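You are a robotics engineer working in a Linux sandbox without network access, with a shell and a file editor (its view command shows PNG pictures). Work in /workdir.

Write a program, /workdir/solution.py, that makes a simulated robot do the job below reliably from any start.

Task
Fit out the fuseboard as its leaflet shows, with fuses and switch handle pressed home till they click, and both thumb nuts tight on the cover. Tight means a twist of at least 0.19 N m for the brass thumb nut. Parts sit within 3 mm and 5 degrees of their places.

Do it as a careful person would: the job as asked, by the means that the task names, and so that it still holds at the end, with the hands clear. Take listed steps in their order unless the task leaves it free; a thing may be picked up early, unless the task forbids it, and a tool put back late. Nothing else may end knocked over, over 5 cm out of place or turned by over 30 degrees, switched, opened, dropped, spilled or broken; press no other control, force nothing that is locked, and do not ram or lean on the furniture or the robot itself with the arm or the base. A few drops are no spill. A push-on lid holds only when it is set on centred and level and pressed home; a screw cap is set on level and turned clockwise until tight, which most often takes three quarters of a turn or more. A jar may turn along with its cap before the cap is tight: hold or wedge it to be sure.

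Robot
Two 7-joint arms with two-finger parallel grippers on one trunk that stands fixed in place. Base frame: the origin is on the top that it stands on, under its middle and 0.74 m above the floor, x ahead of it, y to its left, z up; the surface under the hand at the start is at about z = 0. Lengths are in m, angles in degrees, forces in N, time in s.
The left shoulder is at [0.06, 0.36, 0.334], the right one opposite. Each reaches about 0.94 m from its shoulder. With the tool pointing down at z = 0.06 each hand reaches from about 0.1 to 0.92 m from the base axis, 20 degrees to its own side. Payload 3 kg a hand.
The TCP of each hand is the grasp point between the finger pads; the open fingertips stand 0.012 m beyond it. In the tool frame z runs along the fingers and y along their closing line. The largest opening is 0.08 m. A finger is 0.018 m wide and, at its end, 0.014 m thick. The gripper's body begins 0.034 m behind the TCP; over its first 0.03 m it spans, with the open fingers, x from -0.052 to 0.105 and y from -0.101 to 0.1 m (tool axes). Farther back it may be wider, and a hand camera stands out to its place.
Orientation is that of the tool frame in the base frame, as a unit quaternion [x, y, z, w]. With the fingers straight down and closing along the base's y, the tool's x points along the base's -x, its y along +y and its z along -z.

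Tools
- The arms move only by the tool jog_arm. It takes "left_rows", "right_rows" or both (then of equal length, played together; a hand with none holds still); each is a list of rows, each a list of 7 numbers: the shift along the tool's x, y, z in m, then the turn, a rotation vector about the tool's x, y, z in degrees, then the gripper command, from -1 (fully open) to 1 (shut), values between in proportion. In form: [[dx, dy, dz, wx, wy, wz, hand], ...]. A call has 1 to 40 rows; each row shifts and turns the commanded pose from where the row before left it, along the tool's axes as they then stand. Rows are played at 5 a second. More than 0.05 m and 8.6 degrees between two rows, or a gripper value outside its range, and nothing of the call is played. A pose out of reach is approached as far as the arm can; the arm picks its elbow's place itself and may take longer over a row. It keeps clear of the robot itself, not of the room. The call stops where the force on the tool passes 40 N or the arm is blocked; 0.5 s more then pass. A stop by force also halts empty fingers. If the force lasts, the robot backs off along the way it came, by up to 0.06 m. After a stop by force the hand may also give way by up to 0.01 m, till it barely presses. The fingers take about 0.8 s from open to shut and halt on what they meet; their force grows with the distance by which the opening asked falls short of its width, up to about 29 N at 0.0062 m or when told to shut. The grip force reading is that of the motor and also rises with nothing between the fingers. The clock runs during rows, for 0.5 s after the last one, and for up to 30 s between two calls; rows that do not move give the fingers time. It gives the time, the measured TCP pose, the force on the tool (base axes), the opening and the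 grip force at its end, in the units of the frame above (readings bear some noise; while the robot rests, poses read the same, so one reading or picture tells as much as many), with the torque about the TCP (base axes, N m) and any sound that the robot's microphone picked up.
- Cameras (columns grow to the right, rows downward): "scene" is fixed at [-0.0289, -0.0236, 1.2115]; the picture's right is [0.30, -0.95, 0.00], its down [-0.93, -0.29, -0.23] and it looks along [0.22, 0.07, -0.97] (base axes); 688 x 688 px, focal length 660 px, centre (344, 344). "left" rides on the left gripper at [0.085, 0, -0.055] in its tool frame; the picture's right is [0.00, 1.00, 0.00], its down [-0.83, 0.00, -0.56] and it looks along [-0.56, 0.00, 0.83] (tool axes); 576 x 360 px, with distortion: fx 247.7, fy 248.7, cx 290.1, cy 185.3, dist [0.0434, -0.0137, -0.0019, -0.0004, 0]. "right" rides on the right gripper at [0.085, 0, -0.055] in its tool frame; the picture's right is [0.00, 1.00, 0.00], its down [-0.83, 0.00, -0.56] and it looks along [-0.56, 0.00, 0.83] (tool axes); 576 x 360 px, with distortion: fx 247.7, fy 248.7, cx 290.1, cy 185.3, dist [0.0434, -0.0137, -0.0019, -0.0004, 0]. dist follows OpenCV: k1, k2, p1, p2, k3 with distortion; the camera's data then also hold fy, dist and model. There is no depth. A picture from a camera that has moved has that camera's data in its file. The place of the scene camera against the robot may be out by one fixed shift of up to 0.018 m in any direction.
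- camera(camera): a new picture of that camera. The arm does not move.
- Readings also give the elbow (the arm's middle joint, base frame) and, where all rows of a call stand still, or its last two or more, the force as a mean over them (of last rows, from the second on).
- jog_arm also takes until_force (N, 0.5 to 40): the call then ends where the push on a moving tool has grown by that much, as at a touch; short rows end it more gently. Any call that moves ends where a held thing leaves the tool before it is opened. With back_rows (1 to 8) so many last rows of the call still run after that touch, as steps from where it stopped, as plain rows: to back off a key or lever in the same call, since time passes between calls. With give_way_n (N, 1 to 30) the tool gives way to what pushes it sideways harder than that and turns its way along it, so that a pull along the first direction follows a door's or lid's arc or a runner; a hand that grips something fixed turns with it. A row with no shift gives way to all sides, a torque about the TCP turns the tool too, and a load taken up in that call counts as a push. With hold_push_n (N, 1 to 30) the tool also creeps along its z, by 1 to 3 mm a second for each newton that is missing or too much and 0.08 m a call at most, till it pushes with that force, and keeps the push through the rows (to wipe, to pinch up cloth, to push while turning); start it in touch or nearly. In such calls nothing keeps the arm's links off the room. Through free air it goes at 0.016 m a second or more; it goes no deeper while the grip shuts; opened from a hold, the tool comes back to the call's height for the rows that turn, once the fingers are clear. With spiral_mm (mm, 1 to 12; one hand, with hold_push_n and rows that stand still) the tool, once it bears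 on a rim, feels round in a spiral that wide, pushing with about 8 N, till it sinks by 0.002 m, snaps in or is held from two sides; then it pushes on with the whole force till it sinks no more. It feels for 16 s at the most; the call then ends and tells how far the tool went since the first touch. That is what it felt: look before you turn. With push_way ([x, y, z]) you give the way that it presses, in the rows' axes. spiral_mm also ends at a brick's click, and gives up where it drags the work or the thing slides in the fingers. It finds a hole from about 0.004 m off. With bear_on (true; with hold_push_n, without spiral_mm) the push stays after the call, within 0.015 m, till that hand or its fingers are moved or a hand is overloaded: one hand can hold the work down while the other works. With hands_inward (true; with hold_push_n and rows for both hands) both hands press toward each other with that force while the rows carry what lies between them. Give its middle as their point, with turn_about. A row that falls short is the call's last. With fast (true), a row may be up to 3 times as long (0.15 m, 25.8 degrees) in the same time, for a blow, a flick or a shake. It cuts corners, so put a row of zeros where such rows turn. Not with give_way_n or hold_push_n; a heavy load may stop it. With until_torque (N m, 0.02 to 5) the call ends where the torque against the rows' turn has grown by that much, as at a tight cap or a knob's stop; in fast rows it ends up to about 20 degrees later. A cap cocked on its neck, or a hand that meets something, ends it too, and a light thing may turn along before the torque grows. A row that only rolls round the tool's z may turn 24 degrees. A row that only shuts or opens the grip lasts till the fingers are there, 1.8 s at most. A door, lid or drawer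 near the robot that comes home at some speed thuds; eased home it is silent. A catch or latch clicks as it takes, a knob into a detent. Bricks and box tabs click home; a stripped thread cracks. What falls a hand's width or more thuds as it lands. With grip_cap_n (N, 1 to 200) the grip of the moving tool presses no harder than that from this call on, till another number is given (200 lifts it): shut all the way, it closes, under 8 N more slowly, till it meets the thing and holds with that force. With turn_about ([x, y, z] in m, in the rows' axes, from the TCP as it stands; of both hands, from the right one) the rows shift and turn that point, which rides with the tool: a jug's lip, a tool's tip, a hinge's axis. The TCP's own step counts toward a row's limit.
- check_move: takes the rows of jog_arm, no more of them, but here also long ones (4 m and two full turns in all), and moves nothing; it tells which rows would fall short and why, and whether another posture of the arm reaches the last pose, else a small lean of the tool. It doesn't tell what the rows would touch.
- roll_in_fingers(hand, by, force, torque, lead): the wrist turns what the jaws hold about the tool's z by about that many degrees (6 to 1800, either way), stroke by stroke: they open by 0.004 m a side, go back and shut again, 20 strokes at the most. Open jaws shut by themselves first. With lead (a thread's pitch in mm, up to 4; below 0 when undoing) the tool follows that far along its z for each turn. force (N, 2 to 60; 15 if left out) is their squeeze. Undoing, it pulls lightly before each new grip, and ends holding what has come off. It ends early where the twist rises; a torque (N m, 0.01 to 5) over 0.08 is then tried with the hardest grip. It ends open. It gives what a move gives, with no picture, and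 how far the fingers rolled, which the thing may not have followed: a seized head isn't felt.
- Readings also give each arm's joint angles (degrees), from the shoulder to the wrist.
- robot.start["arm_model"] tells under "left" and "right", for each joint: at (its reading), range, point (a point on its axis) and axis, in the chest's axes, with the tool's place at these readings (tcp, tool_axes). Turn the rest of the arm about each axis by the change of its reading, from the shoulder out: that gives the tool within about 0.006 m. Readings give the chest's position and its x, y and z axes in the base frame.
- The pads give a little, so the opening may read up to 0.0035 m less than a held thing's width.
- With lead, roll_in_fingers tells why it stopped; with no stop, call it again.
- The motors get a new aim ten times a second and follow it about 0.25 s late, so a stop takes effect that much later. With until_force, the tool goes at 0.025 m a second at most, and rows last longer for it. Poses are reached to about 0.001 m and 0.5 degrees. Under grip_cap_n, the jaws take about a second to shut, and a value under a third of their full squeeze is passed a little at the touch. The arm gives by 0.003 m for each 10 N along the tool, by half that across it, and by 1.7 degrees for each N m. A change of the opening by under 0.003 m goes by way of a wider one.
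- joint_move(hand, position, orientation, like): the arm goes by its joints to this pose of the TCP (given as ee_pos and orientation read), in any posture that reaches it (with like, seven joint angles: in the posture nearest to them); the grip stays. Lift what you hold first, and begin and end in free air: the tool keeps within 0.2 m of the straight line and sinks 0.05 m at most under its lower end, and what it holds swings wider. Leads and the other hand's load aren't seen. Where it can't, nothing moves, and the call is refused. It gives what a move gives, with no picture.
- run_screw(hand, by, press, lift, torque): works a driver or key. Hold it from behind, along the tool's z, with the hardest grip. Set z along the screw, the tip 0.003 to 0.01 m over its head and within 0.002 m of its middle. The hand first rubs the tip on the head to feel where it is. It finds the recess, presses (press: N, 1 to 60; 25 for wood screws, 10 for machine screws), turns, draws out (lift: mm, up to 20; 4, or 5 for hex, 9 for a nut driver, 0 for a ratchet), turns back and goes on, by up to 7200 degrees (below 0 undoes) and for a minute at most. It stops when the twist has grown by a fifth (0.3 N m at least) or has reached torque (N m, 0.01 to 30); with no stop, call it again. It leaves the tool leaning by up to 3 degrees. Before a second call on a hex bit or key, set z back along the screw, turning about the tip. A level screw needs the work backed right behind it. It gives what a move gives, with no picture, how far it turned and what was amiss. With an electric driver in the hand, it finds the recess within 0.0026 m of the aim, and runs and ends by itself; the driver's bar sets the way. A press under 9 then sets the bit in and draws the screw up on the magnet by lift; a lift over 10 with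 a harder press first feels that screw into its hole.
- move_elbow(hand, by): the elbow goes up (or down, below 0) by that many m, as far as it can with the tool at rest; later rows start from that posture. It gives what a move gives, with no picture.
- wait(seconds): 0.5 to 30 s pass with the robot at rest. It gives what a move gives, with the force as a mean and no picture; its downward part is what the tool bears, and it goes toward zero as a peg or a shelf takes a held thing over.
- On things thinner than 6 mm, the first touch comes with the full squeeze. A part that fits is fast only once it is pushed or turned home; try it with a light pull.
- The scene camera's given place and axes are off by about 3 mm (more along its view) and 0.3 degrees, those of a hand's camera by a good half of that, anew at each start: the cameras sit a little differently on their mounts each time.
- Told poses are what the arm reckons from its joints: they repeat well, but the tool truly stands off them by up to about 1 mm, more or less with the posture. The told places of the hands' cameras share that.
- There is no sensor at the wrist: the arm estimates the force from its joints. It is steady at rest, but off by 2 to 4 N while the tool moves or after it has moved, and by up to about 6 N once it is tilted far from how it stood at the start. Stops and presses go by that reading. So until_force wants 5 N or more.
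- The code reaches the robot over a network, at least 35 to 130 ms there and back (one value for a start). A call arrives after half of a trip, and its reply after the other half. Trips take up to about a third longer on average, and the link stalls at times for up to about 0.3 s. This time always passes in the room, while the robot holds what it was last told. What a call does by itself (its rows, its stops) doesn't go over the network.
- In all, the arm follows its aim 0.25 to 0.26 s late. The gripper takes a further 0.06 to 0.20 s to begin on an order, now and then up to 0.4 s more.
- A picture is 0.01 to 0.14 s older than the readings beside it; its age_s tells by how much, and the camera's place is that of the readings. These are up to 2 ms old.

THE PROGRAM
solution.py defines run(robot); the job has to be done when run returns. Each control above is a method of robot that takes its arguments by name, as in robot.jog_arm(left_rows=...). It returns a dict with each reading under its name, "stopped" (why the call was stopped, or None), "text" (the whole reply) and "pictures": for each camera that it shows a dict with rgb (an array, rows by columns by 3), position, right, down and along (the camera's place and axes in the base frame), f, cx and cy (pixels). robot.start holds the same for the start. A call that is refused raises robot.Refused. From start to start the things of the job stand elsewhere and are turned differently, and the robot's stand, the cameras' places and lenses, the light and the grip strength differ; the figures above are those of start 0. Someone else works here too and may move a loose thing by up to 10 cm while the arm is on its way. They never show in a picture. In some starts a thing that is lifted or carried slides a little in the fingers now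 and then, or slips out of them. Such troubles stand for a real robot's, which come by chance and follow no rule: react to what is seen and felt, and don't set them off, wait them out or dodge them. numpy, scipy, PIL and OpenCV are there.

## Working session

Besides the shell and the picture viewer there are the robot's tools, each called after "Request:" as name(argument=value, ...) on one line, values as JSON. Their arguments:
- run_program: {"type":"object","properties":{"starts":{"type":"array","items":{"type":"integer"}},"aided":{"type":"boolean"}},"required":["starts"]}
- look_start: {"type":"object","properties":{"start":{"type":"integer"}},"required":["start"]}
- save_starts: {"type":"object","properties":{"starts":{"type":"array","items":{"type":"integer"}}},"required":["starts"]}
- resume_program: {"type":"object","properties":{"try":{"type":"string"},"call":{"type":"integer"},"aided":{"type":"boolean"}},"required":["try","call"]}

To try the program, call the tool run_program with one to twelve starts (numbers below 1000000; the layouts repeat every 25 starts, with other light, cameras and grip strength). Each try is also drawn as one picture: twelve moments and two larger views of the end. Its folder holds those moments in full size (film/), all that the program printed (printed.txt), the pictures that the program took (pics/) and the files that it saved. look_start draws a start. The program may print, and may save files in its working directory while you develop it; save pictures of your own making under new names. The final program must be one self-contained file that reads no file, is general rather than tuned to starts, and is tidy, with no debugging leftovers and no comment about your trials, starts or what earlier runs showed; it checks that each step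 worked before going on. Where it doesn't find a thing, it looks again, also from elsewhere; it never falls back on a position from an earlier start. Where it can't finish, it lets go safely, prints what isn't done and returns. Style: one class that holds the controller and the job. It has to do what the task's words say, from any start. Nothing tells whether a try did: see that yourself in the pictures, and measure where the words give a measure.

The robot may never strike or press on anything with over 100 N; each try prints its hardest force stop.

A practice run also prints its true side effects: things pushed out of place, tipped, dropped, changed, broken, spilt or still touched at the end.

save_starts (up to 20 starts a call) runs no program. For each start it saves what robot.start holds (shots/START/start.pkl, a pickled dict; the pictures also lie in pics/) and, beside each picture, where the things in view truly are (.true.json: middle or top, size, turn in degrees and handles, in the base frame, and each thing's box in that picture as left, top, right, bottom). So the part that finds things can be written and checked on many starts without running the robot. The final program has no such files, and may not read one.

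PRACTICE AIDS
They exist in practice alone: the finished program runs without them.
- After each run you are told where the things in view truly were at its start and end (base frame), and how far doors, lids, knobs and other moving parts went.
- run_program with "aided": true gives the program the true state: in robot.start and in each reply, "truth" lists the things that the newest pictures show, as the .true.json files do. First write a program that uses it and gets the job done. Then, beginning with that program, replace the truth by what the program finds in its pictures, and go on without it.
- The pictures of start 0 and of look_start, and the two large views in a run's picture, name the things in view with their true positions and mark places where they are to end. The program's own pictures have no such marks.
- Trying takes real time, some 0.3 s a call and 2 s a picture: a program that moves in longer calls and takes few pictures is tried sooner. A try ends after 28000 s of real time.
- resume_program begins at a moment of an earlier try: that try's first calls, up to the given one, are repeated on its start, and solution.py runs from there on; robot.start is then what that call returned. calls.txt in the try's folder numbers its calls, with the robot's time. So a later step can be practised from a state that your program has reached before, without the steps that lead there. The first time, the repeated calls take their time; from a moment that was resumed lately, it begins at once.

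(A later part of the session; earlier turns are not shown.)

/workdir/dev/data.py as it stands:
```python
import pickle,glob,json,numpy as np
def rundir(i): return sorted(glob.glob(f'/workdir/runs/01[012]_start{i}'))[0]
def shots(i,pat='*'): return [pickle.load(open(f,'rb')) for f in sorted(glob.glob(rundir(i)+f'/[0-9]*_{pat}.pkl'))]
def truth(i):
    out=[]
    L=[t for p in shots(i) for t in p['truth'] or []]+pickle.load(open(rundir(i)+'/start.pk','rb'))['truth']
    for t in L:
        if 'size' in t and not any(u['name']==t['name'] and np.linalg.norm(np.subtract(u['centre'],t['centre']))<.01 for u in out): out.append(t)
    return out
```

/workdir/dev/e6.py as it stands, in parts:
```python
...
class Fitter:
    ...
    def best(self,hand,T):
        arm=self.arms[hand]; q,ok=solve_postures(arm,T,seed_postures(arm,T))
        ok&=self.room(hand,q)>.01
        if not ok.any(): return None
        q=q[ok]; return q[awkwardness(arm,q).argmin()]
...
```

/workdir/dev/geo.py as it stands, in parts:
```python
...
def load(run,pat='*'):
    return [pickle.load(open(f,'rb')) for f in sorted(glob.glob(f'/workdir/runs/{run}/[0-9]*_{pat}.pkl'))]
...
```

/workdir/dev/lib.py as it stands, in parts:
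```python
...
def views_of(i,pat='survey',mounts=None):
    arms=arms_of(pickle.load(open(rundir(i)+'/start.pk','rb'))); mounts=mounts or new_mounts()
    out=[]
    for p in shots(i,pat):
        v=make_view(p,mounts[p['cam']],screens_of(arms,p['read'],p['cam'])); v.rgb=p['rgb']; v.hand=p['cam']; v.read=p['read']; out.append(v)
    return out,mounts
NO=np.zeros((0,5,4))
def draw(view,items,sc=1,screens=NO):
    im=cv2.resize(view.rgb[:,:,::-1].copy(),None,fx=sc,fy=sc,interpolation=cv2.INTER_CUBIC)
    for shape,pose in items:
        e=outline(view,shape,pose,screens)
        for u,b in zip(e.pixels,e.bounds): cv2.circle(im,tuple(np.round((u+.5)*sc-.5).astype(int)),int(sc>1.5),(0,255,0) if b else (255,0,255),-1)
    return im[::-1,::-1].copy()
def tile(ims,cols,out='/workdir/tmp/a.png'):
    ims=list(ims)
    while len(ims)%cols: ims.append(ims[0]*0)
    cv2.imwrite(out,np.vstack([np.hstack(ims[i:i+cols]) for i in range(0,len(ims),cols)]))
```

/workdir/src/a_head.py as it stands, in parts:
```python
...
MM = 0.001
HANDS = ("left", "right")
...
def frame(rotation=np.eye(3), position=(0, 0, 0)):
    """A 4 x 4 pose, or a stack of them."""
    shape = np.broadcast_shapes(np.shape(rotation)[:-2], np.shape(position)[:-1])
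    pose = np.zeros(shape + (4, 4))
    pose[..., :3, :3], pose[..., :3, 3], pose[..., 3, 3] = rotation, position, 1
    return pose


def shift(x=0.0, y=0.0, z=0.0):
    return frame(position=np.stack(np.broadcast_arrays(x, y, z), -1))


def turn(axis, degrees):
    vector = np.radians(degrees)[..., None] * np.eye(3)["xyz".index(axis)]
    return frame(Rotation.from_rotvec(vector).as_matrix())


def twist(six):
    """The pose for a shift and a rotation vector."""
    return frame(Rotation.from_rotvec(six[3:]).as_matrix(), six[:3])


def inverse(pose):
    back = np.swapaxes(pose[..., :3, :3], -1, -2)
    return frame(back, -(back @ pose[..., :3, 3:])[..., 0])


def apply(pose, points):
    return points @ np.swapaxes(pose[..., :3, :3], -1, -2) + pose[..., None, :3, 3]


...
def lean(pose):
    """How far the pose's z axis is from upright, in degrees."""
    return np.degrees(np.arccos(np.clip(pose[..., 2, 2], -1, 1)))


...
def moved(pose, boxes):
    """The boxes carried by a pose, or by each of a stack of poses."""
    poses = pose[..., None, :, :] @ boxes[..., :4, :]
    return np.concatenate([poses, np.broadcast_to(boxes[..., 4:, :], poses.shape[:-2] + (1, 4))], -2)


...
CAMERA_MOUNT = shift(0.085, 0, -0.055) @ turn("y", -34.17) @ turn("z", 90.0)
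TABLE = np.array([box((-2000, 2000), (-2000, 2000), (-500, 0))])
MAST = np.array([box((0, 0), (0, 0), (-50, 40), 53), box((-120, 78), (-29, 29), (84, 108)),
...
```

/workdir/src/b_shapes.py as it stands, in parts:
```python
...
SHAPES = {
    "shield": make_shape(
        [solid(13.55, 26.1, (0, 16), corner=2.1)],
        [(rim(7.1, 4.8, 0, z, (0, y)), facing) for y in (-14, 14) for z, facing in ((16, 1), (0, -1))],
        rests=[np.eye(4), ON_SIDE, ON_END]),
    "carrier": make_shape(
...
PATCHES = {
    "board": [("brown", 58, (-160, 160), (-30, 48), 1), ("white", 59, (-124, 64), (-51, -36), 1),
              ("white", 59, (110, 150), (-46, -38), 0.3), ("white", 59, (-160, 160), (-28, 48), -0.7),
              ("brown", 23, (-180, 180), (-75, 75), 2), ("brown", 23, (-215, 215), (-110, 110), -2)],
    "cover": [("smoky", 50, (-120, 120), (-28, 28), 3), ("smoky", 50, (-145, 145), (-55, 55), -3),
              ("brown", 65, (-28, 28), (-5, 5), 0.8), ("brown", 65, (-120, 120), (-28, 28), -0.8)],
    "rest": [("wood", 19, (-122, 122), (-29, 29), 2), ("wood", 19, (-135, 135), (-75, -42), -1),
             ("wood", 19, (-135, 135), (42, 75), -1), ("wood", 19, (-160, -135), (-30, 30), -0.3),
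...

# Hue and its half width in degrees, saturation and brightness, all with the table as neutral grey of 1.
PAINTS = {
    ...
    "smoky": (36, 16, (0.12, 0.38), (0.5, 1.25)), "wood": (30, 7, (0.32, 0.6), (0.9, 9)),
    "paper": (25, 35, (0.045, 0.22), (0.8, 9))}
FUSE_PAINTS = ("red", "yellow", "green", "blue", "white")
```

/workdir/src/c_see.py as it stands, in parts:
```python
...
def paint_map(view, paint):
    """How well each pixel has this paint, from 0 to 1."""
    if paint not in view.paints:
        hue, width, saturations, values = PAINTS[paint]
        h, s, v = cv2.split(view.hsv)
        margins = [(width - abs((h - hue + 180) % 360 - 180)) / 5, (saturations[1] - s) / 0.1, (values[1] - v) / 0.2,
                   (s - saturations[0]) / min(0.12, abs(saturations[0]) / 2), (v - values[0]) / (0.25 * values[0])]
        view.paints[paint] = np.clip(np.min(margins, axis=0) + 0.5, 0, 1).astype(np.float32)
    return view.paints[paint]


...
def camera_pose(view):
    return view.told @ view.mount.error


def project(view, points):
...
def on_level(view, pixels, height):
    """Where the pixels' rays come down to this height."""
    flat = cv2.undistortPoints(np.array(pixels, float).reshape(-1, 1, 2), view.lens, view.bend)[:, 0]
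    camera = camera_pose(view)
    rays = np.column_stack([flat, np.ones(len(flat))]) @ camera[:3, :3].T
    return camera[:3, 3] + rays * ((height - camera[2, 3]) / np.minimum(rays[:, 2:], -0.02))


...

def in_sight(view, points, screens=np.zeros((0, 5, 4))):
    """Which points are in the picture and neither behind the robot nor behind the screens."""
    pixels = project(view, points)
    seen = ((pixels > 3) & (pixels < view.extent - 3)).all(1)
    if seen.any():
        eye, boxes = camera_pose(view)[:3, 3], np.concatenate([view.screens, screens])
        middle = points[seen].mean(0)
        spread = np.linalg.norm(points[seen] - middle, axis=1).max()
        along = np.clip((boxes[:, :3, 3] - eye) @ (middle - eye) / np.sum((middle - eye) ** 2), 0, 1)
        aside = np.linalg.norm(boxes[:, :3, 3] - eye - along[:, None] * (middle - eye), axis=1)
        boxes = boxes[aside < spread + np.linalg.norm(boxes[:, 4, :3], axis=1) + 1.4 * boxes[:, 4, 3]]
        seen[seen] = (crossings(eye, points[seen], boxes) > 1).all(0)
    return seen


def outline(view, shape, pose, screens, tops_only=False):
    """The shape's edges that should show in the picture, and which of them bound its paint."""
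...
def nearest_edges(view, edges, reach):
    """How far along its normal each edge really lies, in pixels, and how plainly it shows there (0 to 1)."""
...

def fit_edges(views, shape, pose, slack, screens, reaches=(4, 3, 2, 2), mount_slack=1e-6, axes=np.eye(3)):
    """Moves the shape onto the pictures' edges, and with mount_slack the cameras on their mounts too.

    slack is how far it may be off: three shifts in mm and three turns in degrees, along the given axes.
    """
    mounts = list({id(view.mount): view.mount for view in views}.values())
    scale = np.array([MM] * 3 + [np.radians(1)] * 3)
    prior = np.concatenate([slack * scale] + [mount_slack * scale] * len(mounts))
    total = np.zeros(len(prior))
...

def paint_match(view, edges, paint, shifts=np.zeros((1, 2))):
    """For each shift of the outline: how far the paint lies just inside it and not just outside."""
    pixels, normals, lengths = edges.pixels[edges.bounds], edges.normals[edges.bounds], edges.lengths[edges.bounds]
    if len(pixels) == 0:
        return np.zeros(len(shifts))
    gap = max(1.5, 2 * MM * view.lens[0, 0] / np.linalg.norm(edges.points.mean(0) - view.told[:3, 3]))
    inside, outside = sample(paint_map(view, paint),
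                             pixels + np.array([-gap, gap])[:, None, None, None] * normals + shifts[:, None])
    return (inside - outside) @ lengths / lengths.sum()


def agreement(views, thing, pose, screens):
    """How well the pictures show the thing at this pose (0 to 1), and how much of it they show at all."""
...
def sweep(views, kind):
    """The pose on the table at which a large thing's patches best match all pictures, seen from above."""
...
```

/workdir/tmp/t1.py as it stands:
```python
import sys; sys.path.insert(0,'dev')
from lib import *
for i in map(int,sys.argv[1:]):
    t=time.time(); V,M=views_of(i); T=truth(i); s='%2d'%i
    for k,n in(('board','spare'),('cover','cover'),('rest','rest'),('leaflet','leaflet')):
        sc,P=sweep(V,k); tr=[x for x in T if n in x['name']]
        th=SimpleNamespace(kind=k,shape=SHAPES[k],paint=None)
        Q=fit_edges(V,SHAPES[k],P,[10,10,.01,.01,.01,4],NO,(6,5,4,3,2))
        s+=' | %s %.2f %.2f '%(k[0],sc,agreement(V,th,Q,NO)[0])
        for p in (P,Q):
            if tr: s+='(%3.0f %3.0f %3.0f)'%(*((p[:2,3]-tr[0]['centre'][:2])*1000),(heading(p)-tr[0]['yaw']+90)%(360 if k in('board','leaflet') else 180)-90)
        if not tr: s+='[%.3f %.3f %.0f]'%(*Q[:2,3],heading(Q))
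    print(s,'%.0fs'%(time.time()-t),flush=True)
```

View /workdir/tmp/a.png

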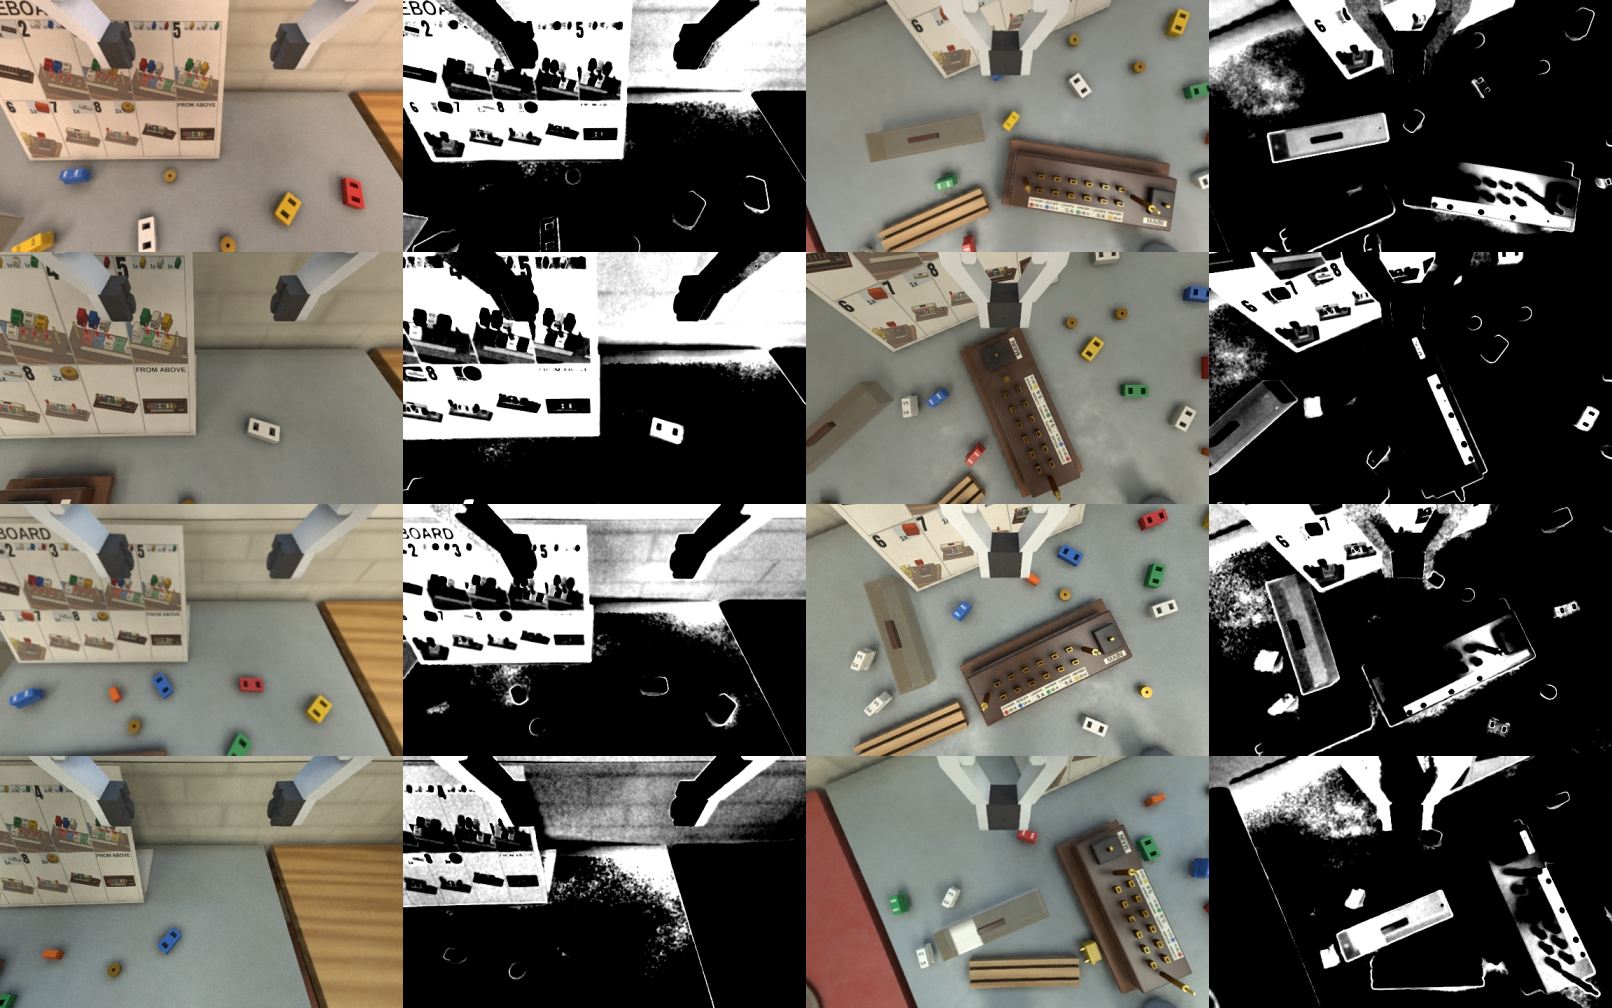

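```bash
cd /workdir; python - <<'E'
s=open('src/b_shapes.py').read()
a=s.index('    "rest": [("wood"'); b=s.index('# Hue and')
s=s[:a]+'''    "rest": [("wood", 19, (-122, 122), (-29, 29), 1.5), ("wood", 19, (-122, 122), (-7, 7), 0.8),
             ("wood", 19, (-122, 122), (-17, -11), -0.4), ("wood", 19, (-122, 122), (11, 17), -0.4),
             ("table", 0, (-160, 160), (-70, 70), 2), ("table", 0, (-125, 125), (-30, 30), -1)],
    "leaflet": [("paper", 10, (-205, 205), (-96, -86), 0.7), ("paper", 75, (-205, 205), (-65, -50), 0.7),
                ("brown", 135, (-110, 205), (-36, -20), 1), ("table", 0, (-205, 205), (-125, -101), 1)]
    + [("table", 0, xs, (-100, -60), 0.4) for xs in ((-250, -215), (215, 250))]}

'''+s[b:]
s=s.replace('''"paper": (25, 35, (0.045, 0.22), (0.8, 9))}''','''"paper": (25, 35, (0.055, 0.25), (0.7, 9)), "table": (0, 360, (-1, 0.07), (0.5, 9))}''')
open('src/b_shapes.py','w').write(s)
s=open('src/c_see.py').read()
s=s.replace('''        margins = [(width - abs((h - hue + 180) % 360 - 180)) / 5, (saturations[1] - s) / 0.1, (values[1] - v) / 0.2,
                   (s - saturations[0]) / min(0.12, abs(saturations[0]) / 2), (v - values[0]) / (0.25 * values[0])]
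''','''        margins = [(width - abs((h - hue + 180) % 360 - 180)) / 5, (v / values[0] - 1) * 4, (1 - v / values[1]) * 4]
        margins += [side * (s - bound) / min(0.12, abs(bound) / 2) for side, bound in zip((1, -1), saturations)]
''')
open('src/c_see.py','w').write(s)
s=open('dev/lib.py').read()
s=s.replace('''    out=[]
    for p in shots(i,pat):''','''    out=[]
    extra=[]
    if pat=='survey':
        st=pickle.load(open(f'/workdir/shots/{i}/start.pkl','rb')); extra=[dict(st['pictures'][h],cam=h,read=st) for h in HANDS]
    for p in shots(i,pat)+extra:''')
open('dev/lib.py','w').write(s)
E
sed -i "s/(('board','spare'),('cover','cover'),('rest','rest'),('leaflet','leaflet'))/(('rest','rest'),('leaflet','leaflet'))/" tmp/t1.py
export OMP_NUM_THREADS=1 OPENBLAS_NUM_THREADS=1; (python tmp/t1.py $(seq 0 12) > tmp/o1.txt 2>&1 & python tmp/t1.py $(seq 13 24) > tmp/o2.txt 2>&1; wait); cat tmp/o1.txt tmp/o2.txt
```

```text
 0 | r 2.54 0.57 [0.293 0.441 90] | l 3.37 0.40 [0.693 0.086 -89] 7s
 1 | r 2.58 0.51 (  0   5   2)(  1   1   0) | l 3.50 0.53 (  6  -5  -2)(  2  -2   0) 7s
 2 | r 2.50 0.57 [0.295 0.141 90] | l 3.32 0.50 [0.672 -0.304 -92] 8s
 3 | r 2.38 0.61 [0.297 0.339 90] | l 3.12 0.20 [0.696 0.105 -91] 7s
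 4 | r 2.61 0.43 [0.244 0.343 91] | l 3.41 0.33 [0.636 0.003 -90] 7s
 5 | r 2.48 0.65 [0.311 0.454 91] | l 3.40 0.55 [0.697 0.100 -90] 7s
 6 | r 2.66 0.68 [0.195 0.477 108] | l 3.35 0.60 [0.694 0.212 -90] 6s
 7 | r 2.59 0.55 [0.295 0.340 90] | l 3.28 0.44 [0.662 -0.061 -87] 7s
 8 | r 2.54 0.57 [0.292 0.490 90] | l 3.25 0.39 [0.694 0.140 -90] 7s
 9 | r 2.42 0.55 ( -0   0   0)(  0   2  -0) | l 3.17 0.28 (  7  11   0)(  3  10   0) 6s
10 | r 2.60 0.62 [0.295 0.440 90] | l 3.02 0.43 [0.695 0.081 -90] 7s
11 | r 2.52 0.58 (  0   0  -2)( -0  -1  -1) | l 3.54 0.40 (  1   0   2)(  2   2  -0) 7s
12 | r 2.51 0.63 [0.294 0.339 90] | l 3.43 0.43 [0.701 -0.004 -91] 7s
13 | r 2.62 0.70 (  0  -0  -2)(  0  -1   0) | l 3.21 0.34 (  2  -1   2)(  2   1  -0) 7s
14 | r 2.60 0.74 [0.227 0.247 69] | l 3.40 0.42 [0.691 -0.138 -89] 7s
15 | r 2.59 0.42 (  0   0  -2)( -1   1  -2) | l 3.34 0.47 (  3   0   0)(  2   1   0) 7s
16 | r 2.56 0.52 [0.295 0.241 90] | l 3.13 0.47 [0.662 -0.076 -96] 7s
17 | r 2.50 0.57 [0.294 0.440 90] | l 3.07 0.44 [0.691 0.126 -89] 7s
18 | r 2.68 0.59 [0.295 0.542 90] | l 3.19 0.32 [0.699 0.220 -90] 7s
19 | r 2.60 0.49 [0.294 0.242 90] | l 3.18 0.44 [0.666 -0.037 -97] 6s
20 | r 2.44 0.59 [0.243 0.289 90] | l 3.26 0.17 [0.626 0.031 -91] 7s
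21 | r 2.71 0.55 [0.296 0.435 85] | l 2.88 0.36 [0.654 0.165 -93] 7s
22 | r 2.64 0.63 (  0   0  -2)( -0  -1  -0) | l 3.28 0.51 (  2   4   2)(  4   1   0) 7s
23 | r 2.27 0.52 [0.296 0.146 90] | l 3.30 0.47 [0.667 -0.259 -88] 7s
24 | r 2.57 0.53 [0.295 0.139 90] | l 3.37 0.69 (  7  -1   2)(  5  -0  -0) 7s
```

```bash
cd /workdir; cat > src/d_find.py <<'E'


# ---------------------------------------------------------------- finding things

def boxes_of(things):
    return np.concatenate([np.zeros((0, 5, 4))] + [moved(thing.pose, thing.shape.boxes) for thing in things])


def centre_of(thing, pose=None):
    return apply(thing.pose if pose is None else pose, thing.shape.centre[None])[0]


def blobs(view, paint, screens):
    """The pixels in the middle of those patches of a paint that could be a small part, or two."""
    mask = cv2.medianBlur((paint_map(view, paint) > 0.5).astype(np.uint8), 3)
    count, labels, stats, _ = cv2.connectedComponentsWithStats(mask)
    found = []
    for label in 1 + np.flatnonzero(stats[1:, cv2.CC_STAT_AREA] > 25):
        pixels = np.argwhere(labels == label)[:, ::-1]
        middle = pixels.mean(0)
        point = on_level(view, middle, 0.02)
        area = len(pixels) * (apply(inverse(camera_pose(view)), point)[0, 2] / view.lens[0, 0] / MM) ** 2
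        if 120 < area < 7000 and -0.06 < point[0, 0] < 0.85 and abs(point[0, 1]) < 1:
            spreads, ways = np.linalg.eigh(np.cov(pixels.T))
            found += [middle + side * np.sqrt(spreads[1]) * ways[:, 1] for side in ((0, 1, -1) if area > 3000 else (0,))]
    return found


def levels_under(view, pixel, thing, fixtures):
    """The heights on which a part at this pixel could stand: the table's, or those of large things."""
    levels = []
    for fixture in fixtures:
        for level in LEVELS.get(fixture.kind, ()):
            point = apply(inverse(fixture.pose), on_level(view, pixel, level * MM + thing.shape.centre[2]))[0]
            if (abs(point[:2]) < fixture.shape.size[:2] / 2).all():
                levels.append(level * MM + fixture.pose[2, 3])
    point = on_level(view, pixel, thing.shape.centre[2])
    solid_things = boxes_of([fixture for fixture in fixtures if fixture.kind != "cover"])
    return levels + [0.0] * bool(in_sight(view, point, solid_things)[0])


def guesses(view, pixel, thing, levels):
    """For each way that the part can lie at this pixel, the pose whose outline suits the paint best."""
    shape, found = thing.shape, []
    for level, rest in product(levels, shape.rests):
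        height = level + centre_of(thing, rest)[2]
        centre = on_level(view, pixel, height)[0]
        size = view.lens[0, 0] / np.linalg.norm(centre - view.told[:3, 3])
        shifts = np.mgrid[-4:5, -4:5].reshape(2, -1).T * size * (3.5 if thing.paint == "white" else 2.5) * MM
        trials = []
        for yaw in np.arange(0.0, max(shape.spin, 1) if abs(rest[2, 2]) > 0.9 else 360, 18):
            turned = turn("z", yaw) @ rest
            turned = shift(*-centre_of(thing, turned)) @ turned
            edges = outline(view, shape, shift(*centre) @ turned, NOTHING, thing.paint == "white")
            scores = paint_match(view, edges, thing.paint, shifts) * min(1, edges.share / 0.7)
            trials.append((scores.max(), pixel + shifts[scores.argmax()], turned))
        score, middle, turned = max(trials, key=lambda trial: trial[0])
        found.append((score, shift(*on_level(view, middle, height)[0]) @ turned))
    return found


def settle(views, thing, pose, screens):
    """Fits a thing that lies about at this pose; gives how well the pictures agree, and the fitted pose."""
    views = [view for view in views if in_sight(view, apply(pose, thing.shape.corners[::5])).any()]
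    if not views:
        return 0.0, pose
    raised = apply(pose, thing.shape.corners)[:, 2].min() > 4 * MM
    slack = [5, 5, 3, 4, 4, 8] if raised else [5, 5, 0.4, 0.05, 0.05, 8]
    if thing.shape.spin == 0 and abs(pose[2, 2]) > 0.9:
        slack[5] = 0.01
    pose = fit_edges(views, thing.shape, pose, slack, screens)
    score, share = agreement(views, thing, pose, screens)
    return score * min(1, 0.5 + 0.5 * share, 0.95 + 0.02 * share) - 0.04 * (lean(pose) > 30) - 0.03 * raised, pose


def find_parts(views, wanted, known):
    """Gives a pose to each of the wanted small parts that the pictures show; known things have theirs."""
    fixtures = [thing for thing in known if thing.kind in PATCHES]
    screens = boxes_of([thing for thing in known if thing.kind != "cover"])
    sorts = {(thing.kind, thing.paint): thing for thing in wanted}
    taken = [centre_of(thing) for thing in known if thing.kind not in PATCHES]
    candidates = []
    for view, paint in product(views, sorted({thing.paint for thing in wanted})):
        for pixel in blobs(view, paint, screens):
            explained = taken + [centre_of(thing, pose) for score, thing, pose in candidates if score > 0.75]
            if any(np.linalg.norm(on_level(view, pixel, point[2]) - point) < 0.014 for point in explained):
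                continue
            rough = [(score, thing, pose) for thing in sorts.values() if thing.paint == paint
                     for score, pose in guesses(view, pixel, thing, levels_under(view, pixel, thing, fixtures))]
            rough.sort(key=lambda entry: -entry[0])
            for score, thing, pose in rough[:5]:
                if score > max(0.3, 0.6 * rough[0][0]):
                    score, pose = settle(views, thing, pose, screens)
                    candidates.append((score, thing, pose))
    for score, sort, pose in sorted(candidates, key=lambda entry: -entry[0]):
        free = [thing for thing in wanted if thing.pose is None and (thing.kind, thing.paint) == (sort.kind, sort.paint)]
        centre = centre_of(sort, pose)
        if free and score > GOOD_MATCH and all(np.linalg.norm(centre - point) > 0.021 for point in taken):
            free[0].pose, free[0].score = pose, score
            taken.append(centre)
    return candidates
E
python - <<'E'
s=open('/workdir/src/b_shapes.py').read()
s+='''LEVELS = {"board": (23, 58.5, 71), "rest": (8, 19), "cover": (50,)}
GOOD_MATCH = 0.3
'''
open('/workdir/src/b_shapes.py','w').write(s)
s=open('/workdir/src/a_head.py').read()
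s=s.replace('''TABLE = np.array''','''NOTHING = np.zeros((0, 5, 4))
TABLE = np.array''')
open('/workdir/src/a_head.py','w').write(s)
s=open('/workdir/src/c_see.py').read()
s=s.replace("screens=np.zeros((0, 5, 4))","screens=NOTHING")
open('/workdir/src/c_see.py','w').write(s)
E
cat >> dev/lib.py <<'E'
def mk(kind,paint=None,pose=None): return SimpleNamespace(kind=kind,paint=paint,shape=SHAPES[kind],pose=pose,score=0)
ORDER=['red','blue','white','green','white','yellow']
def kit(): return [mk('shield',c) for c in ORDER]+[mk('carrier',c) for c in ORDER]+[mk('handle','orange'),mk('nut','brass'),mk('nut','brass')]
def bigs(i,V):
    import os
    f=f'/workdir/tmp/big{i}.pkl'
    if not os.path.exists(f):
        pickle.dump({k:fit_edges(V,SHAPES[k],sweep(V,k)[1],[10,10,.01,.01,.01,4],NO,(6,5,4,3,2)) for k in PATCHES},open(f,'wb'))
    return [mk(k,None,p) for k,p in pickle.load(open(f,'rb')).items()]
def tname(t):
    w=t['name'].split(); return (w[-1],{'handle':'orange'}.get(w[-1],w[0]))
E
cat > tmp/t3.py <<'E'
import sys; sys.path.insert(0,'dev')
from lib import *
for i in map(int,sys.argv[1:]):
    t=time.time(); V,M=views_of(i); T=truth(i); B=bigs(i,V); W=kit()
    B[0].pose=fit_edges(V,SHAPES['board'],B[0].pose,[10,10,.01,.01,.01,4],NO,(3,3,2,2),mount_slack=np.array([1.5,1.5,1.5,.3,.3,.3]))
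    t=time.time(); C=find_parts(V,W,B); s='%2d %.0fs n=%d '%(i,time.time()-t,len(C)); errs=[]
    for w in W:
        if w.pose is None: s+=' MISSING %s %s'%(w.paint,w.kind); continue
        tr=[x for x in T if tname(x)==(w.kind,w.paint)]
        d=[np.linalg.norm(centre_of(w)-x['centre']) for x in tr]; k=int(np.argmin(d)) if d else 0
        if not d or (d[k]>.006 and w.kind=='nut' and len(tr)<2): s+=' (%s %.2f ?)'%(w.kind,w.score); continue
        if d[k]>.005 or abs(lean(w.pose)-tr[k]['tilt'])>10: s+=' BAD %s %s d=%.0f lean %.0f/%.0f sc %.2f;'%(w.paint,w.kind,d[k]*1000,lean(w.pose),tr[k]['tilt'],w.score)
        errs.append(d[k]*1000)
    false=[c[0] for c in C if min(np.linalg.norm(centre_of(c[1],c[2])-centre_of(w)) for w in W if w.pose is not None)>.025]
    s+=' err %.1f/%.1f low '%(np.median(errs),max(errs))+' '.join('%s-%s %.2f'%(w.paint,w.kind,w.score) for w in sorted(W,key=lambda w:w.score)[:2])+' false %.2f'%max(false+[0])
    pickle.dump([(w.kind,w.paint,w.pose) for w in B+W],open(f'tmp/world{i}.pkl','wb'))
    print(s,flush=True)
E
export OMP_NUM_THREADS=1 OPENBLAS_NUM_THREADS=1; (python tmp/t3.py 0 1 2 > tmp/o1.txt 2>&1 & python tmp/t3.py 4 6 11 > tmp/o2.txt 2>&1; wait); cat tmp/o1.txt tmp/o2.txt
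```

```text
 0 23s n=408  err 1.5/3.1 low white-carrier 0.63 white-carrier 0.66 false 0.31
 1 21s n=344  err 1.4/2.0 low white-carrier 0.52 white-carrier 0.58 false 0.31
 2 25s n=435  (nut 0.76 ?) err 1.3/1.8 low white-carrier 0.60 yellow-carrier 0.64 false 0.33
 4 17s n=324  err 1.1/1.8 low green-carrier 0.55 white-carrier 0.64 false 0.33
 6 19s n=334  err 1.8/2.3 low white-carrier 0.62 orange-handle 0.67 false 0.35
11 20s n=360  err 1.6/2.2 low green-carrier 0.57 white-carrier 0.61 false 0.33
```

```bash
cd /workdir; export OMP_NUM_THREADS=1 OPENBLAS_NUM_THREADS=1; (python tmp/t3.py 3 5 7 8 9 10 12 13 14 15 > tmp/o1.txt 2>&1 & python tmp/t3.py $(seq 16 24) > tmp/o2.txt 2>&1; wait); cat tmp/o1.txt tmp/o2.txt
```

```text
 3 25s n=438  (nut 0.77 ?) err 1.0/1.6 low white-carrier 0.52 white-carrier 0.55 false 0.30
 5 27s n=416  (nut 0.80 ?) err 1.1/2.4 low yellow-shield 0.48 red-shield 0.52 false 0.41
 7 23s n=365  err 1.3/1.8 low white-carrier 0.65 white-carrier 0.66 false 0.40
 8 21s n=360  (nut 0.81 ?) err 1.3/1.9 low white-carrier 0.62 green-shield 0.68 false 0.32
 9 17s n=335  (nut 0.76 ?) err 1.9/3.2 low green-shield 0.46 red-carrier 0.47 false 0.35
10 19s n=337  (nut 0.84 ?) err 1.1/1.8 low white-carrier 0.60 white-carrier 0.72 false 0.30
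12 20s n=352  (nut 0.80 ?) err 2.5/2.9 low white-carrier 0.62 white-carrier 0.63 false 0.36
13 18s n=361  BAD white carrier d=632 lean 180/0 sc 0.30; err 0.7/632.2 low white-carrier 0.30 brass-nut 0.60 false 0.39
14 28s n=441  err 1.4/2.2 low white-carrier 0.59 white-carrier 0.64 false 0.34
15 22s n=398  err 1.4/2.3 low white-carrier 0.50 white-carrier 0.62 false 0.35
16 20s n=367  err 1.5/1.9 low white-carrier 0.53 white-carrier 0.63 false 0.35
17 24s n=415  (nut 0.75 ?) err 1.4/2.9 low white-carrier 0.60 green-shield 0.65 false 0.37
18 19s n=337  err 0.8/1.8 low white-carrier 0.62 white-carrier 0.67 false 0.26
19 22s n=370  err 1.5/2.0 low white-carrier 0.52 white-carrier 0.53 false 0.34
20 26s n=456  (nut 0.65 ?) err 1.7/3.6 low white-carrier 0.39 white-carrier 0.55 false 0.39
21 20s n=353  err 1.4/1.6 low white-carrier 0.67 yellow-carrier 0.69 false 0.34
22 21s n=351  err 0.8/1.4 low brass-nut 0.56 white-carrier 0.57 false 0.38
23 26s n=455  (nut 0.79 ?) err 1.1/1.6 low white-carrier 0.56 brass-nut 0.58 false 0.30
24 24s n=434  err 1.6/4.7 low white-carrier 0.35 white-carrier 0.43 false 0.35
```

```bash
cd /workdir; cat > tmp/t4.py <<'E'
import sys; sys.path.insert(0,'dev')
from lib import *
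rows=[]
for i,name in[(13,'white fuse carrier'),(20,'white fuse carrier'),(24,'white fuse carrier'),(5,'yellow fuse shield'),(9,'green fuse shield')]:
    V,M=views_of(i); T=truth(i); B=bigs(i,V)
    B[0].pose=fit_edges(V,SHAPES['board'],B[0].pose,[10,10,.01,.01,.01,4],NO,(3,3,2,2),mount_slack=np.array([1.5,1.5,1.5,.3,.3,.3]))
    S=boxes_of([b for b in B if b.kind!='cover'])
    for t in T:
        if t['name']!=name: continue
        th=mk(*tname(t)); P=shift(*t['centre'][:2],t['foot_top_z'][0])@turn('z',t['yaw']); sc,P=settle(V,th,P,S); row=[]
        print(i,name,t['centre'],'%.2f'%sc,[ '%.2f/%.2f'%agreement([v],th,P,S) for v in V if agreement([v],th,P,S)[1]>.01])
        if sc>.56: continue
        for v in V:
            if agreement([v],th,P,S)[1]>.01:
                u=project(v,centre_of(th,P)); x,y=(np.array([575,359])-u).round().astype(int)
                for im in (draw(v,[(th.shape,P)],2,S),cv2.resize(np.dstack([(paint_map(v,th.paint)*255).astype(np.uint8)]*3),None,fx=2,fy=2)[::-1,::-1]):
                    row.append(np.pad(im,((70,70),(70,70),(0,0)))[2*y:2*y+140,2*x:2*x+140])
        rows+=(row+[row[0]*0]*10)[:10]
tile(rows,10)
E
python tmp/t4.py
```

```text
13 white fuse carrier [0.366, 0.463, 0.02] 0.68 ['0.66/1.00', '0.74/1.00', '0.67/1.00', '0.59/0.54']
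13 white fuse carrier [0.056, 0.197, 0.02] 0.52 ['0.51/1.00', '0.54/1.00']
20 white fuse carrier [0.096, 0.08, 0.02] 0.39 ['0.40/0.61', '0.58/1.00', '0.13/1.00', '0.44/1.00']
20 white fuse carrier [0.406, 0.258, 0.02] 0.55 ['0.53/1.00', '0.74/1.00', '0.60/1.00', '0.00/0.41']
24 white fuse carrier [0.382, 0.203, 0.02] 0.42 ['0.63/1.00', '0.47/1.00', '0.07/1.00', '0.51/1.00']
24 white fuse carrier [0.223, 0.268, 0.02] 0.38 ['0.35/1.00', '0.56/1.00', '0.22/1.00']
5 yellow fuse shield [0.205, 0.092, 0.008] 0.48 ['0.24/1.00', '0.80/1.00', '0.39/1.00', '0.69/0.10']
9 green fuse shield [0.319, -0.239, 0.008] 0.46 ['0.68/0.36']
```

View /workdir/tmp/a.png

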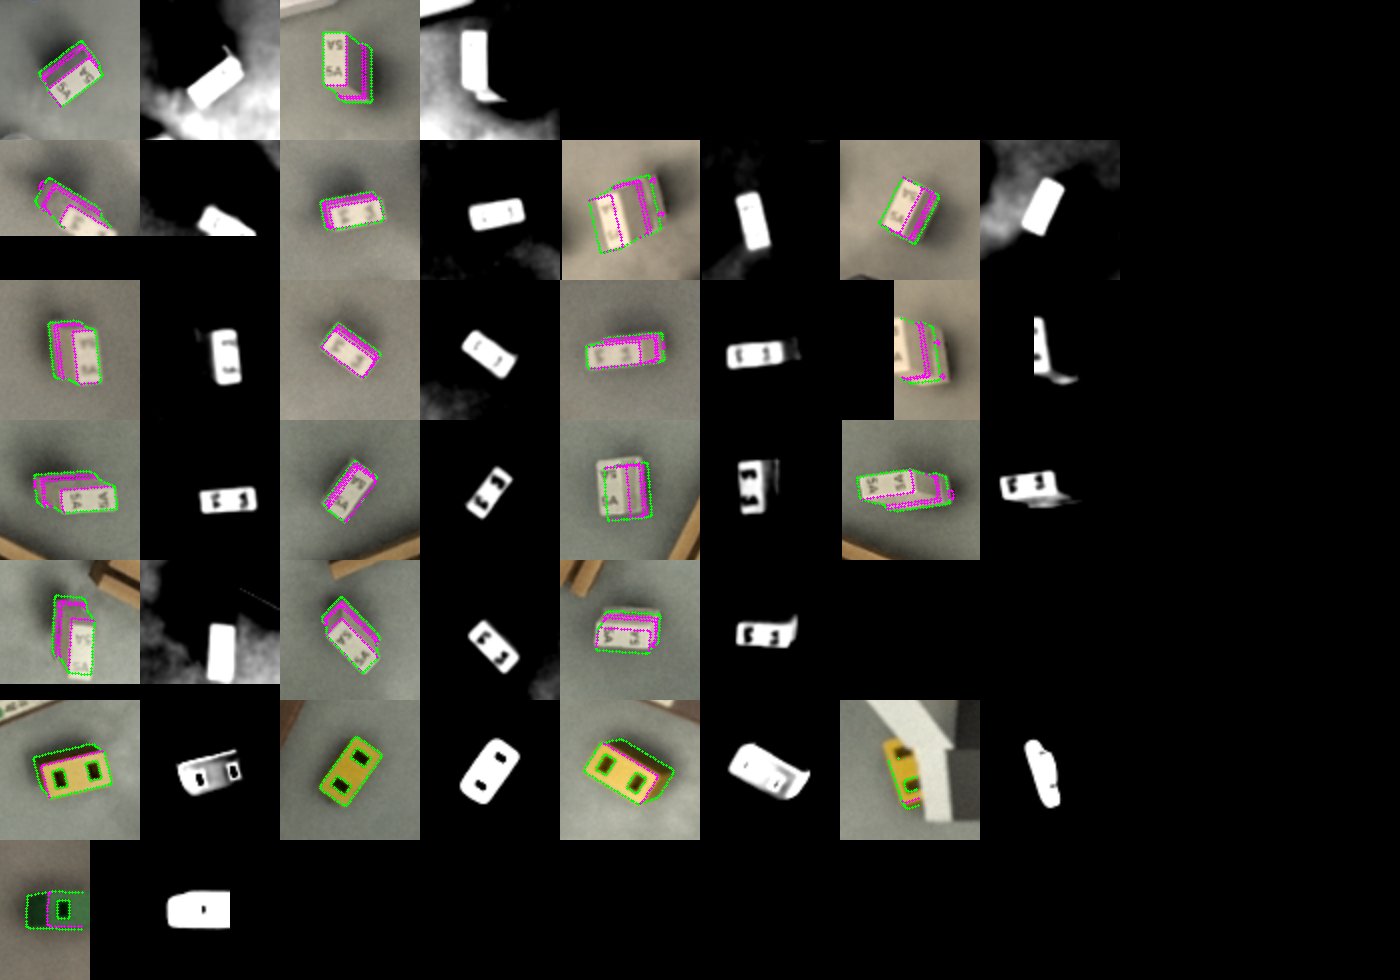

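```bash
cd /workdir; python - <<'E'
s=open('src/c_see.py').read()
s=s.replace('''        h, s, v = cv2.split(view.hsv)
''','''        h, s, v = cv2.split(view.hsv)
        if paint == "white":
            window = 2 * int(0.04 * view.lens[0, 0] / max(view.told[2, 3], 0.1)) + 1
            v = v / np.maximum(cv2.medianBlur(np.uint8(np.minimum(v, 2.5) * 100), window) / 100, 0.85)
''')
open('src/c_see.py','w').write(s)
E
cat > tmp/t5.py <<'E'
import sys; sys.path.insert(0,'dev')
from lib import *
def six(E): return np.r_[E[:3,3]*1000,np.degrees(Rotation.from_matrix(E[:3,:3]).as_rotvec())].round(1)
MS=np.array([1.5,1.5,1.5,.3,.3,.3]); th=mk('board'); SH=SHAPES['board']
for i in map(int,sys.argv[1:]):
    V,M=views_of(i); B=bigs(i,V); P=B[0].pose
    P=fit_edges(V,SH,P,[10,10,.01,.01,.01,4],NO,(3,3,2,2),mount_slack=MS)
    print(i,'survey',*[six(M[h].error) for h in HANDS],P[:2,3]*1000,' '.join('%.2f'%agreement([v],th,P,NO)[0] for v in V))
    W,_=views_of(i,'board',M)
    P=fit_edges(V+W,SH,P,[10,10,.01,.01,.01,4],NO,(6,5,4,3,3,2,2,2),mount_slack=MS)
    print(i,'+close',*[six(M[h].error) for h in HANDS],P[:2,3]*1000,' '.join('%.2f'%agreement([v],th,P,NO)[0] for v in V+W))
    for v in V+W:
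        if agreement([v],th,P,NO)[1]>.1:
            Q=fit_edges([v],SH,P,[3,3,3,.5,.5,.5],NO,(4,3,2,2)); print('    ',v.hand[0],v.told[:3,3].round(2),six(inverse(P)@Q),'%.2f/%.2f'%agreement([v],th,Q,NO))
E
python tmp/t5.py 20 24
```

```text
20 survey [ 1.5  2.4 -3.  -0.2 -0.1  0.2] [ 0.7 -0.5 -2.  -0.  -0.3 -0.1] [285.487 -51.095] 0.00 0.00 0.45 0.38 0.00 0.33 0.43 0.52 0.00 0.00
20 +close [ 0.3  1.6 -3.3 -0.2  0.1  0.2] [-0.6  0.6 -5.2  0.   0.1 -0.2] [285.481 -50.51 ] 0.00 0.00 0.43 0.38 0.00 0.43 0.53 0.51 0.00 0.00 0.60 0.55 0.65 0.67
     l [0.44 0.2  0.42] [ 1.9 -1.9 -2.2 -0.5 -0.3 -0. ] 0.47/0.79
     l [0.2  0.08 0.42] [ 0.   0.   0.2  0.2 -0.2 -0.1] 0.38/0.16
     r [ 0.38 -0.52  0.42] [ 1.4 -0.2 -0.4 -0.5 -0.1  0.1] 0.48/0.11
     r [ 0.44 -0.2   0.42] [-0.1 -0.5 -0.6 -0.6 -0.   0.2] 0.53/1.00
     r [ 0.2  -0.08  0.42] [-1.3 -0.2 -0.2 -0.   0.2  0.1] 0.53/0.47
     l [0.29 0.03 0.26] [-0.3  0.1 -0.   0.1  0.2 -0. ] 0.61/0.46
     l [ 0.29 -0.14  0.26] [-0.1 -0.   0.2 -0.1  0.   0.1] 0.55/0.46
     r [0.29 0.03 0.25] [-0.3 -0.   0.3 -0.1  0.2 -0. ] 0.66/0.46
     r [ 0.29 -0.14  0.25] [ 0.2 -0.   0.1 -0.1 -0.1  0. ] 0.67/0.47
24 survey [1.4 0.7 0.2 0.  0.2 0.2] [-1.  -0.2 -2.2  0.2 -0.1  0.1] [ 334.527 -188.713] 0.00 0.00 0.60 0.00 0.00 0.68 0.69 0.59 0.00 0.61
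24 +close [ 1.6 -1.9  4.8  0.  -0.2 -0.2] [ 0.5  0.2 -2.5  0.2 -0.3 -0. ] [ 334.835 -188.216] 0.00 0.00 0.58 0.00 0.00 0.67 0.69 0.58 0.00 0.61 0.66 0.65 0.71 0.71
     l [0.44 0.2  0.42] [ 2.2 -1.  -1.  -0.3 -0.5  0.2] 0.61/0.34
     r [ 0.38 -0.52  0.42] [ 1.2  0.2  0.6 -0.  -0.2 -0. ] 0.68/0.64
     r [ 0.44 -0.2   0.42] [-0.2 -0.2 -0.2  0.1  0.  -0.1] 0.69/1.00
     r [ 0.2  -0.08  0.42] [-0.4  0.   0.   0.3 -0.2 -0.1] 0.59/0.99
     r [ 0.32 -0.47  0.42] [-1.9  0.4 -2.2  0.4  0.4  0. ] 0.63/0.22
     l [ 0.33 -0.1   0.26] [ 0.6 -0.   0.4 -0.2 -0.   0. ] 0.68/0.53
     l [ 0.34 -0.27  0.26] [ 0.7 -0.  -0.1  0.1 -0.2  0.1] 0.69/0.52
     r [ 0.33 -0.1   0.25] [-1.2 -0.   0.4 -0.2  0.1 -0.1] 0.74/0.51
     r [ 0.34 -0.27  0.26] [ 0.1  0.2  0.7  0.1 -0.1  0. ] 0.73/0.51
```

```bash
cd /workdir; python - <<'E'
s=open('src/c_see.py').read()
a=s.index('def fit_edges'); b=s.index('def paint_match')
s=s[:a]+'''def fit_together(views, bodies, reaches, mount_slack=1e-6, axes=np.eye(3)):
    """Moves bodies onto the pictures' edges, and with mount_slack the cameras on their mounts too.

    A body is a shape, its pose, its slack and the boxes that may hide it. A slack says how far it may be
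    off: three shifts in mm and three turns in degrees, along the given axes. Gives the bodies' new poses.
    """
    shapes, poses, slacks, screens = map(list, zip(*bodies))
    mounts = list({id(view.mount): view.mount for view in views}.values())
    prior = (np.array(slacks + [np.ones(6) * mount_slack] * len(mounts)) * np.repeat([MM, np.radians(1)], 3)).ravel()
    total = np.zeros(len(prior))
    for reach in reaches:
        pivots = [frame(axes, apply(pose, shape.centre[None])[0]) for shape, pose in zip(shapes, poses)]
        rates, errors, weights = [], [], []
        for view, k in product(views, range(len(bodies))):
            edges = outline(view, shapes[k], poses[k], screens[k])
            offset, plain = nearest_edges(view, edges, reach)
            camera = camera_pose(view)
            local = apply(inverse(camera), edges.points)
            pull = np.column_stack([edges.normals, -(edges.normals * local[:, :2]).sum(1) / local[:, 2]])
            pull *= view.lens[0, 0] / local[:, 2:]
            own = pull @ camera[:3, :3].T @ axes
            rate = np.zeros((len(pull), len(prior) // 6, 6))
            rate[:, k] = np.hstack([own, np.cross(apply(inverse(pivots[k]), edges.points), own)])
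            rate[:, len(bodies) + [mount is view.mount for mount in mounts].index(True)] = -np.hstack(
                [pull, np.cross(local, pull)])
            rates.append(rate.reshape(-1, len(prior)) * prior)
            errors.append(offset)
            weights.append(plain * edges.lengths * np.where(edges.crisp, 0.5, 0.2))
        rates, errors, weights = np.vstack(rates), np.concatenate(errors), np.concatenate(weights)
        step = np.zeros(len(prior))
        for softness in np.array([1, 0.5, 0.3, 0.25]) * reach:
            weighted = rates.T * weights / (1 + ((errors - rates @ step) / softness) ** 2) ** 2
            step = np.linalg.solve(weighted @ rates + np.eye(len(prior)), weighted @ errors - total)
        total += step
        changes = [twist(change) for change in (step * prior).reshape(-1, 6)]
        poses = [pivot @ change @ inverse(pivot) @ pose for pivot, change, pose in zip(pivots, changes, poses)]
        for mount, change in zip(mounts, changes[len(bodies):]):
            mount.error = mount.error @ change
    return poses


def fit_edges(views, shape, pose, slack, screens, reaches=(4, 3, 2, 2), axes=np.eye(3)):
    return fit_together(views, [(shape, pose, slack, screens)], reaches, axes=axes)[0]


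'''+s[b:]
open('src/c_see.py','w').write(s)
E
cat > tmp/t5.py <<'E'
import sys; sys.path.insert(0,'dev')
from lib import *
def six(E): return np.r_[E[:3,3]*1000,np.degrees(Rotation.from_matrix(E[:3,:3]).as_rotvec())].round(1)
MS=np.array([1.5,1.5,1.5,.3,.3,.3]); SH=SHAPES['board']
for i in map(int,sys.argv[1:]):
    V,M=views_of(i); W=[mk(*w) for w in pickle.load(open(f'tmp/world{i}.pkl','rb')) if w[0] not in('leaflet','cover','rest')]
    def ba(V,reaches):
        P=fit_together(V,[(w.shape,w.pose,[5,5,.01,.01,.01,5],boxes_of([u for u in W if u is not w])) for w in W],reaches,MS)
        for w,p in zip(W,P): w.pose=p
    t=time.time(); ba(V,(4,3,2,2)); print(i,'survey',*[six(M[h].error) for h in HANDS],W[0].pose[:2,3]*1000,'%.0fs'%(time.time()-t))
    V+=views_of(i,'board',M)[0]+views_of(i,'close',M)[0]
    ba(V,(5,4,3,2,2)); print(i,'+close',*[six(M[h].error) for h in HANDS],W[0].pose[:2,3]*1000)
    for v in V:
        n=sum(agreement([v],w,w.pose,NO)[1] for w in W)
        if n>3:
            m=v.mount; v.mount=SimpleNamespace(error=m.error.copy())
            fit_together([v],[(w.shape,w.pose,[1e-3]*6,boxes_of([u for u in W if u is not w])) for w in W],(4,3,2,2),MS)
            print('    ',v.hand[0],v.told[:3,3].round(2),six(inverse(m.error)@v.mount.error),'%.0f'%n); v.mount=m
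E
python tmp/t5.py 20 24
```

```text
20 survey [ 1.   3.7 -2.7 -0.   0.   0.2] [-1.2 -1.4 -4.9 -0.2  0.1 -0.1] [285.765 -51.035] 1s
20 +close [ 0.5  1.8 -3.  -0.2  0.1  0.2] [-0.6 -0.4 -4.9 -0.1  0.  -0.2] [285.582 -50.451]
     l [0.38 0.52 0.42] [ 0.8  0.2 -0.2  0.1  0.1 -0.1] 3
     l [0.44 0.2  0.42] [ 0.5  0.6  0.2  0.1  0.  -0. ] 8
     l [0.2  0.08 0.42] [ 0.5  0.7  0.3  0.1 -0.   0. ] 8
     r [ 0.14 -0.66  0.42] [-0.3  0.1 -0.1 -0.1  0.1 -0.1] 4
     r [ 0.38 -0.52  0.42] [ 1.3  0.  -0.1  0.  -0.1 -0. ] 7
     r [ 0.44 -0.2   0.42] [-0.3 -0.2 -0.  -0.1  0.1 -0. ] 13
     r [ 0.2  -0.08  0.42] [-0.5 -1.4  0.1 -0.1  0.   0. ] 12
     r [ 0.37 -0.33  0.39] [-0.3  0.4  0.6  0.   0.1 -0. ] 5
     l [0.29 0.03 0.26] [ 0.6  0.4  0.   0.1 -0.1 -0. ] 7
     l [ 0.29 -0.14  0.26] [ 0.1 -0.1 -0.2  0.  -0.   0. ] 7
     r [0.29 0.03 0.25] [-0.2  0.9  0.2  0.2  0.1  0. ] 7
     r [ 0.29 -0.14  0.25] [-0.2  0.4  0.1  0.   0.   0. ] 7
     l [0.36 0.33 0.23] [ 0.5  0.7 -0.2  0.1 -0.1 -0.1] 5
     l [0.41 0.21 0.23] [ 0.3  1.4 -0.9  0.2 -0.1 -0. ] 5
     r [ 0.52 -0.07  0.23] [ 0.1  0.  -0.2  0.  -0.  -0. ] 10
     r [ 0.2  -0.31  0.26] [-0.1  0.3  0.1  0.1 -0.   0. ] 5
24 survey [ 2.2 -2.4  4.5 -0.  -0.2 -0.2] [-0.9 -0.3 -2.4  0.2 -0.1  0.1] [ 334.631 -188.449] 1s
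24 +close [ 1.4 -2.4  4.8  0.  -0.1 -0.2] [ 0.   0.4 -2.4  0.2 -0.2 -0. ] [ 334.815 -187.881]
     l [0.44 0.2  0.42] [-0.4  0.9 -0.5 -0.   0.1  0.1] 6
     l [0.2  0.08 0.42] [-0.   0.3  0.5  0.1  0.   0.1] 5
     r [ 0.14 -0.66  0.42] [-0.3  0.1 -0.1  0.   0.  -0. ] 7
     r [ 0.38 -0.52  0.42] [ 0.  -0.7 -0.3 -0.1  0.   0. ] 9
     r [ 0.44 -0.2   0.42] [-0.1 -0.   0.2 -0.   0.  -0. ] 13
     r [ 0.2  -0.08  0.42] [-1.  -0.6 -0.2 -0.   0.1 -0. ] 8
     r [ 0.32 -0.47  0.42] [ 0.   0.3  0.  -0.   0.   0. ] 7
     l [ 0.33 -0.1   0.26] [-0.  -0.1 -0.5  0.1 -0.   0.1] 6
     l [ 0.34 -0.27  0.26] [-0.1  1.   0.1 -0.  -0.   0.1] 4
     r [ 0.33 -0.1   0.25] [-0.  -0.1  0.4 -0.1  0.   0. ] 6
     r [ 0.34 -0.27  0.26] [ 0.1 -0.9  0.3 -0.1  0.   0. ] 4
     r [ 0.37 -0.41  0.23] [-0.5 -0.4  0.1 -0.1  0.   0. ] 5
     r [ 0.39 -0.27  0.23] [-0.9 -0.6  0.3 -0.1  0.1  0. ] 4
```

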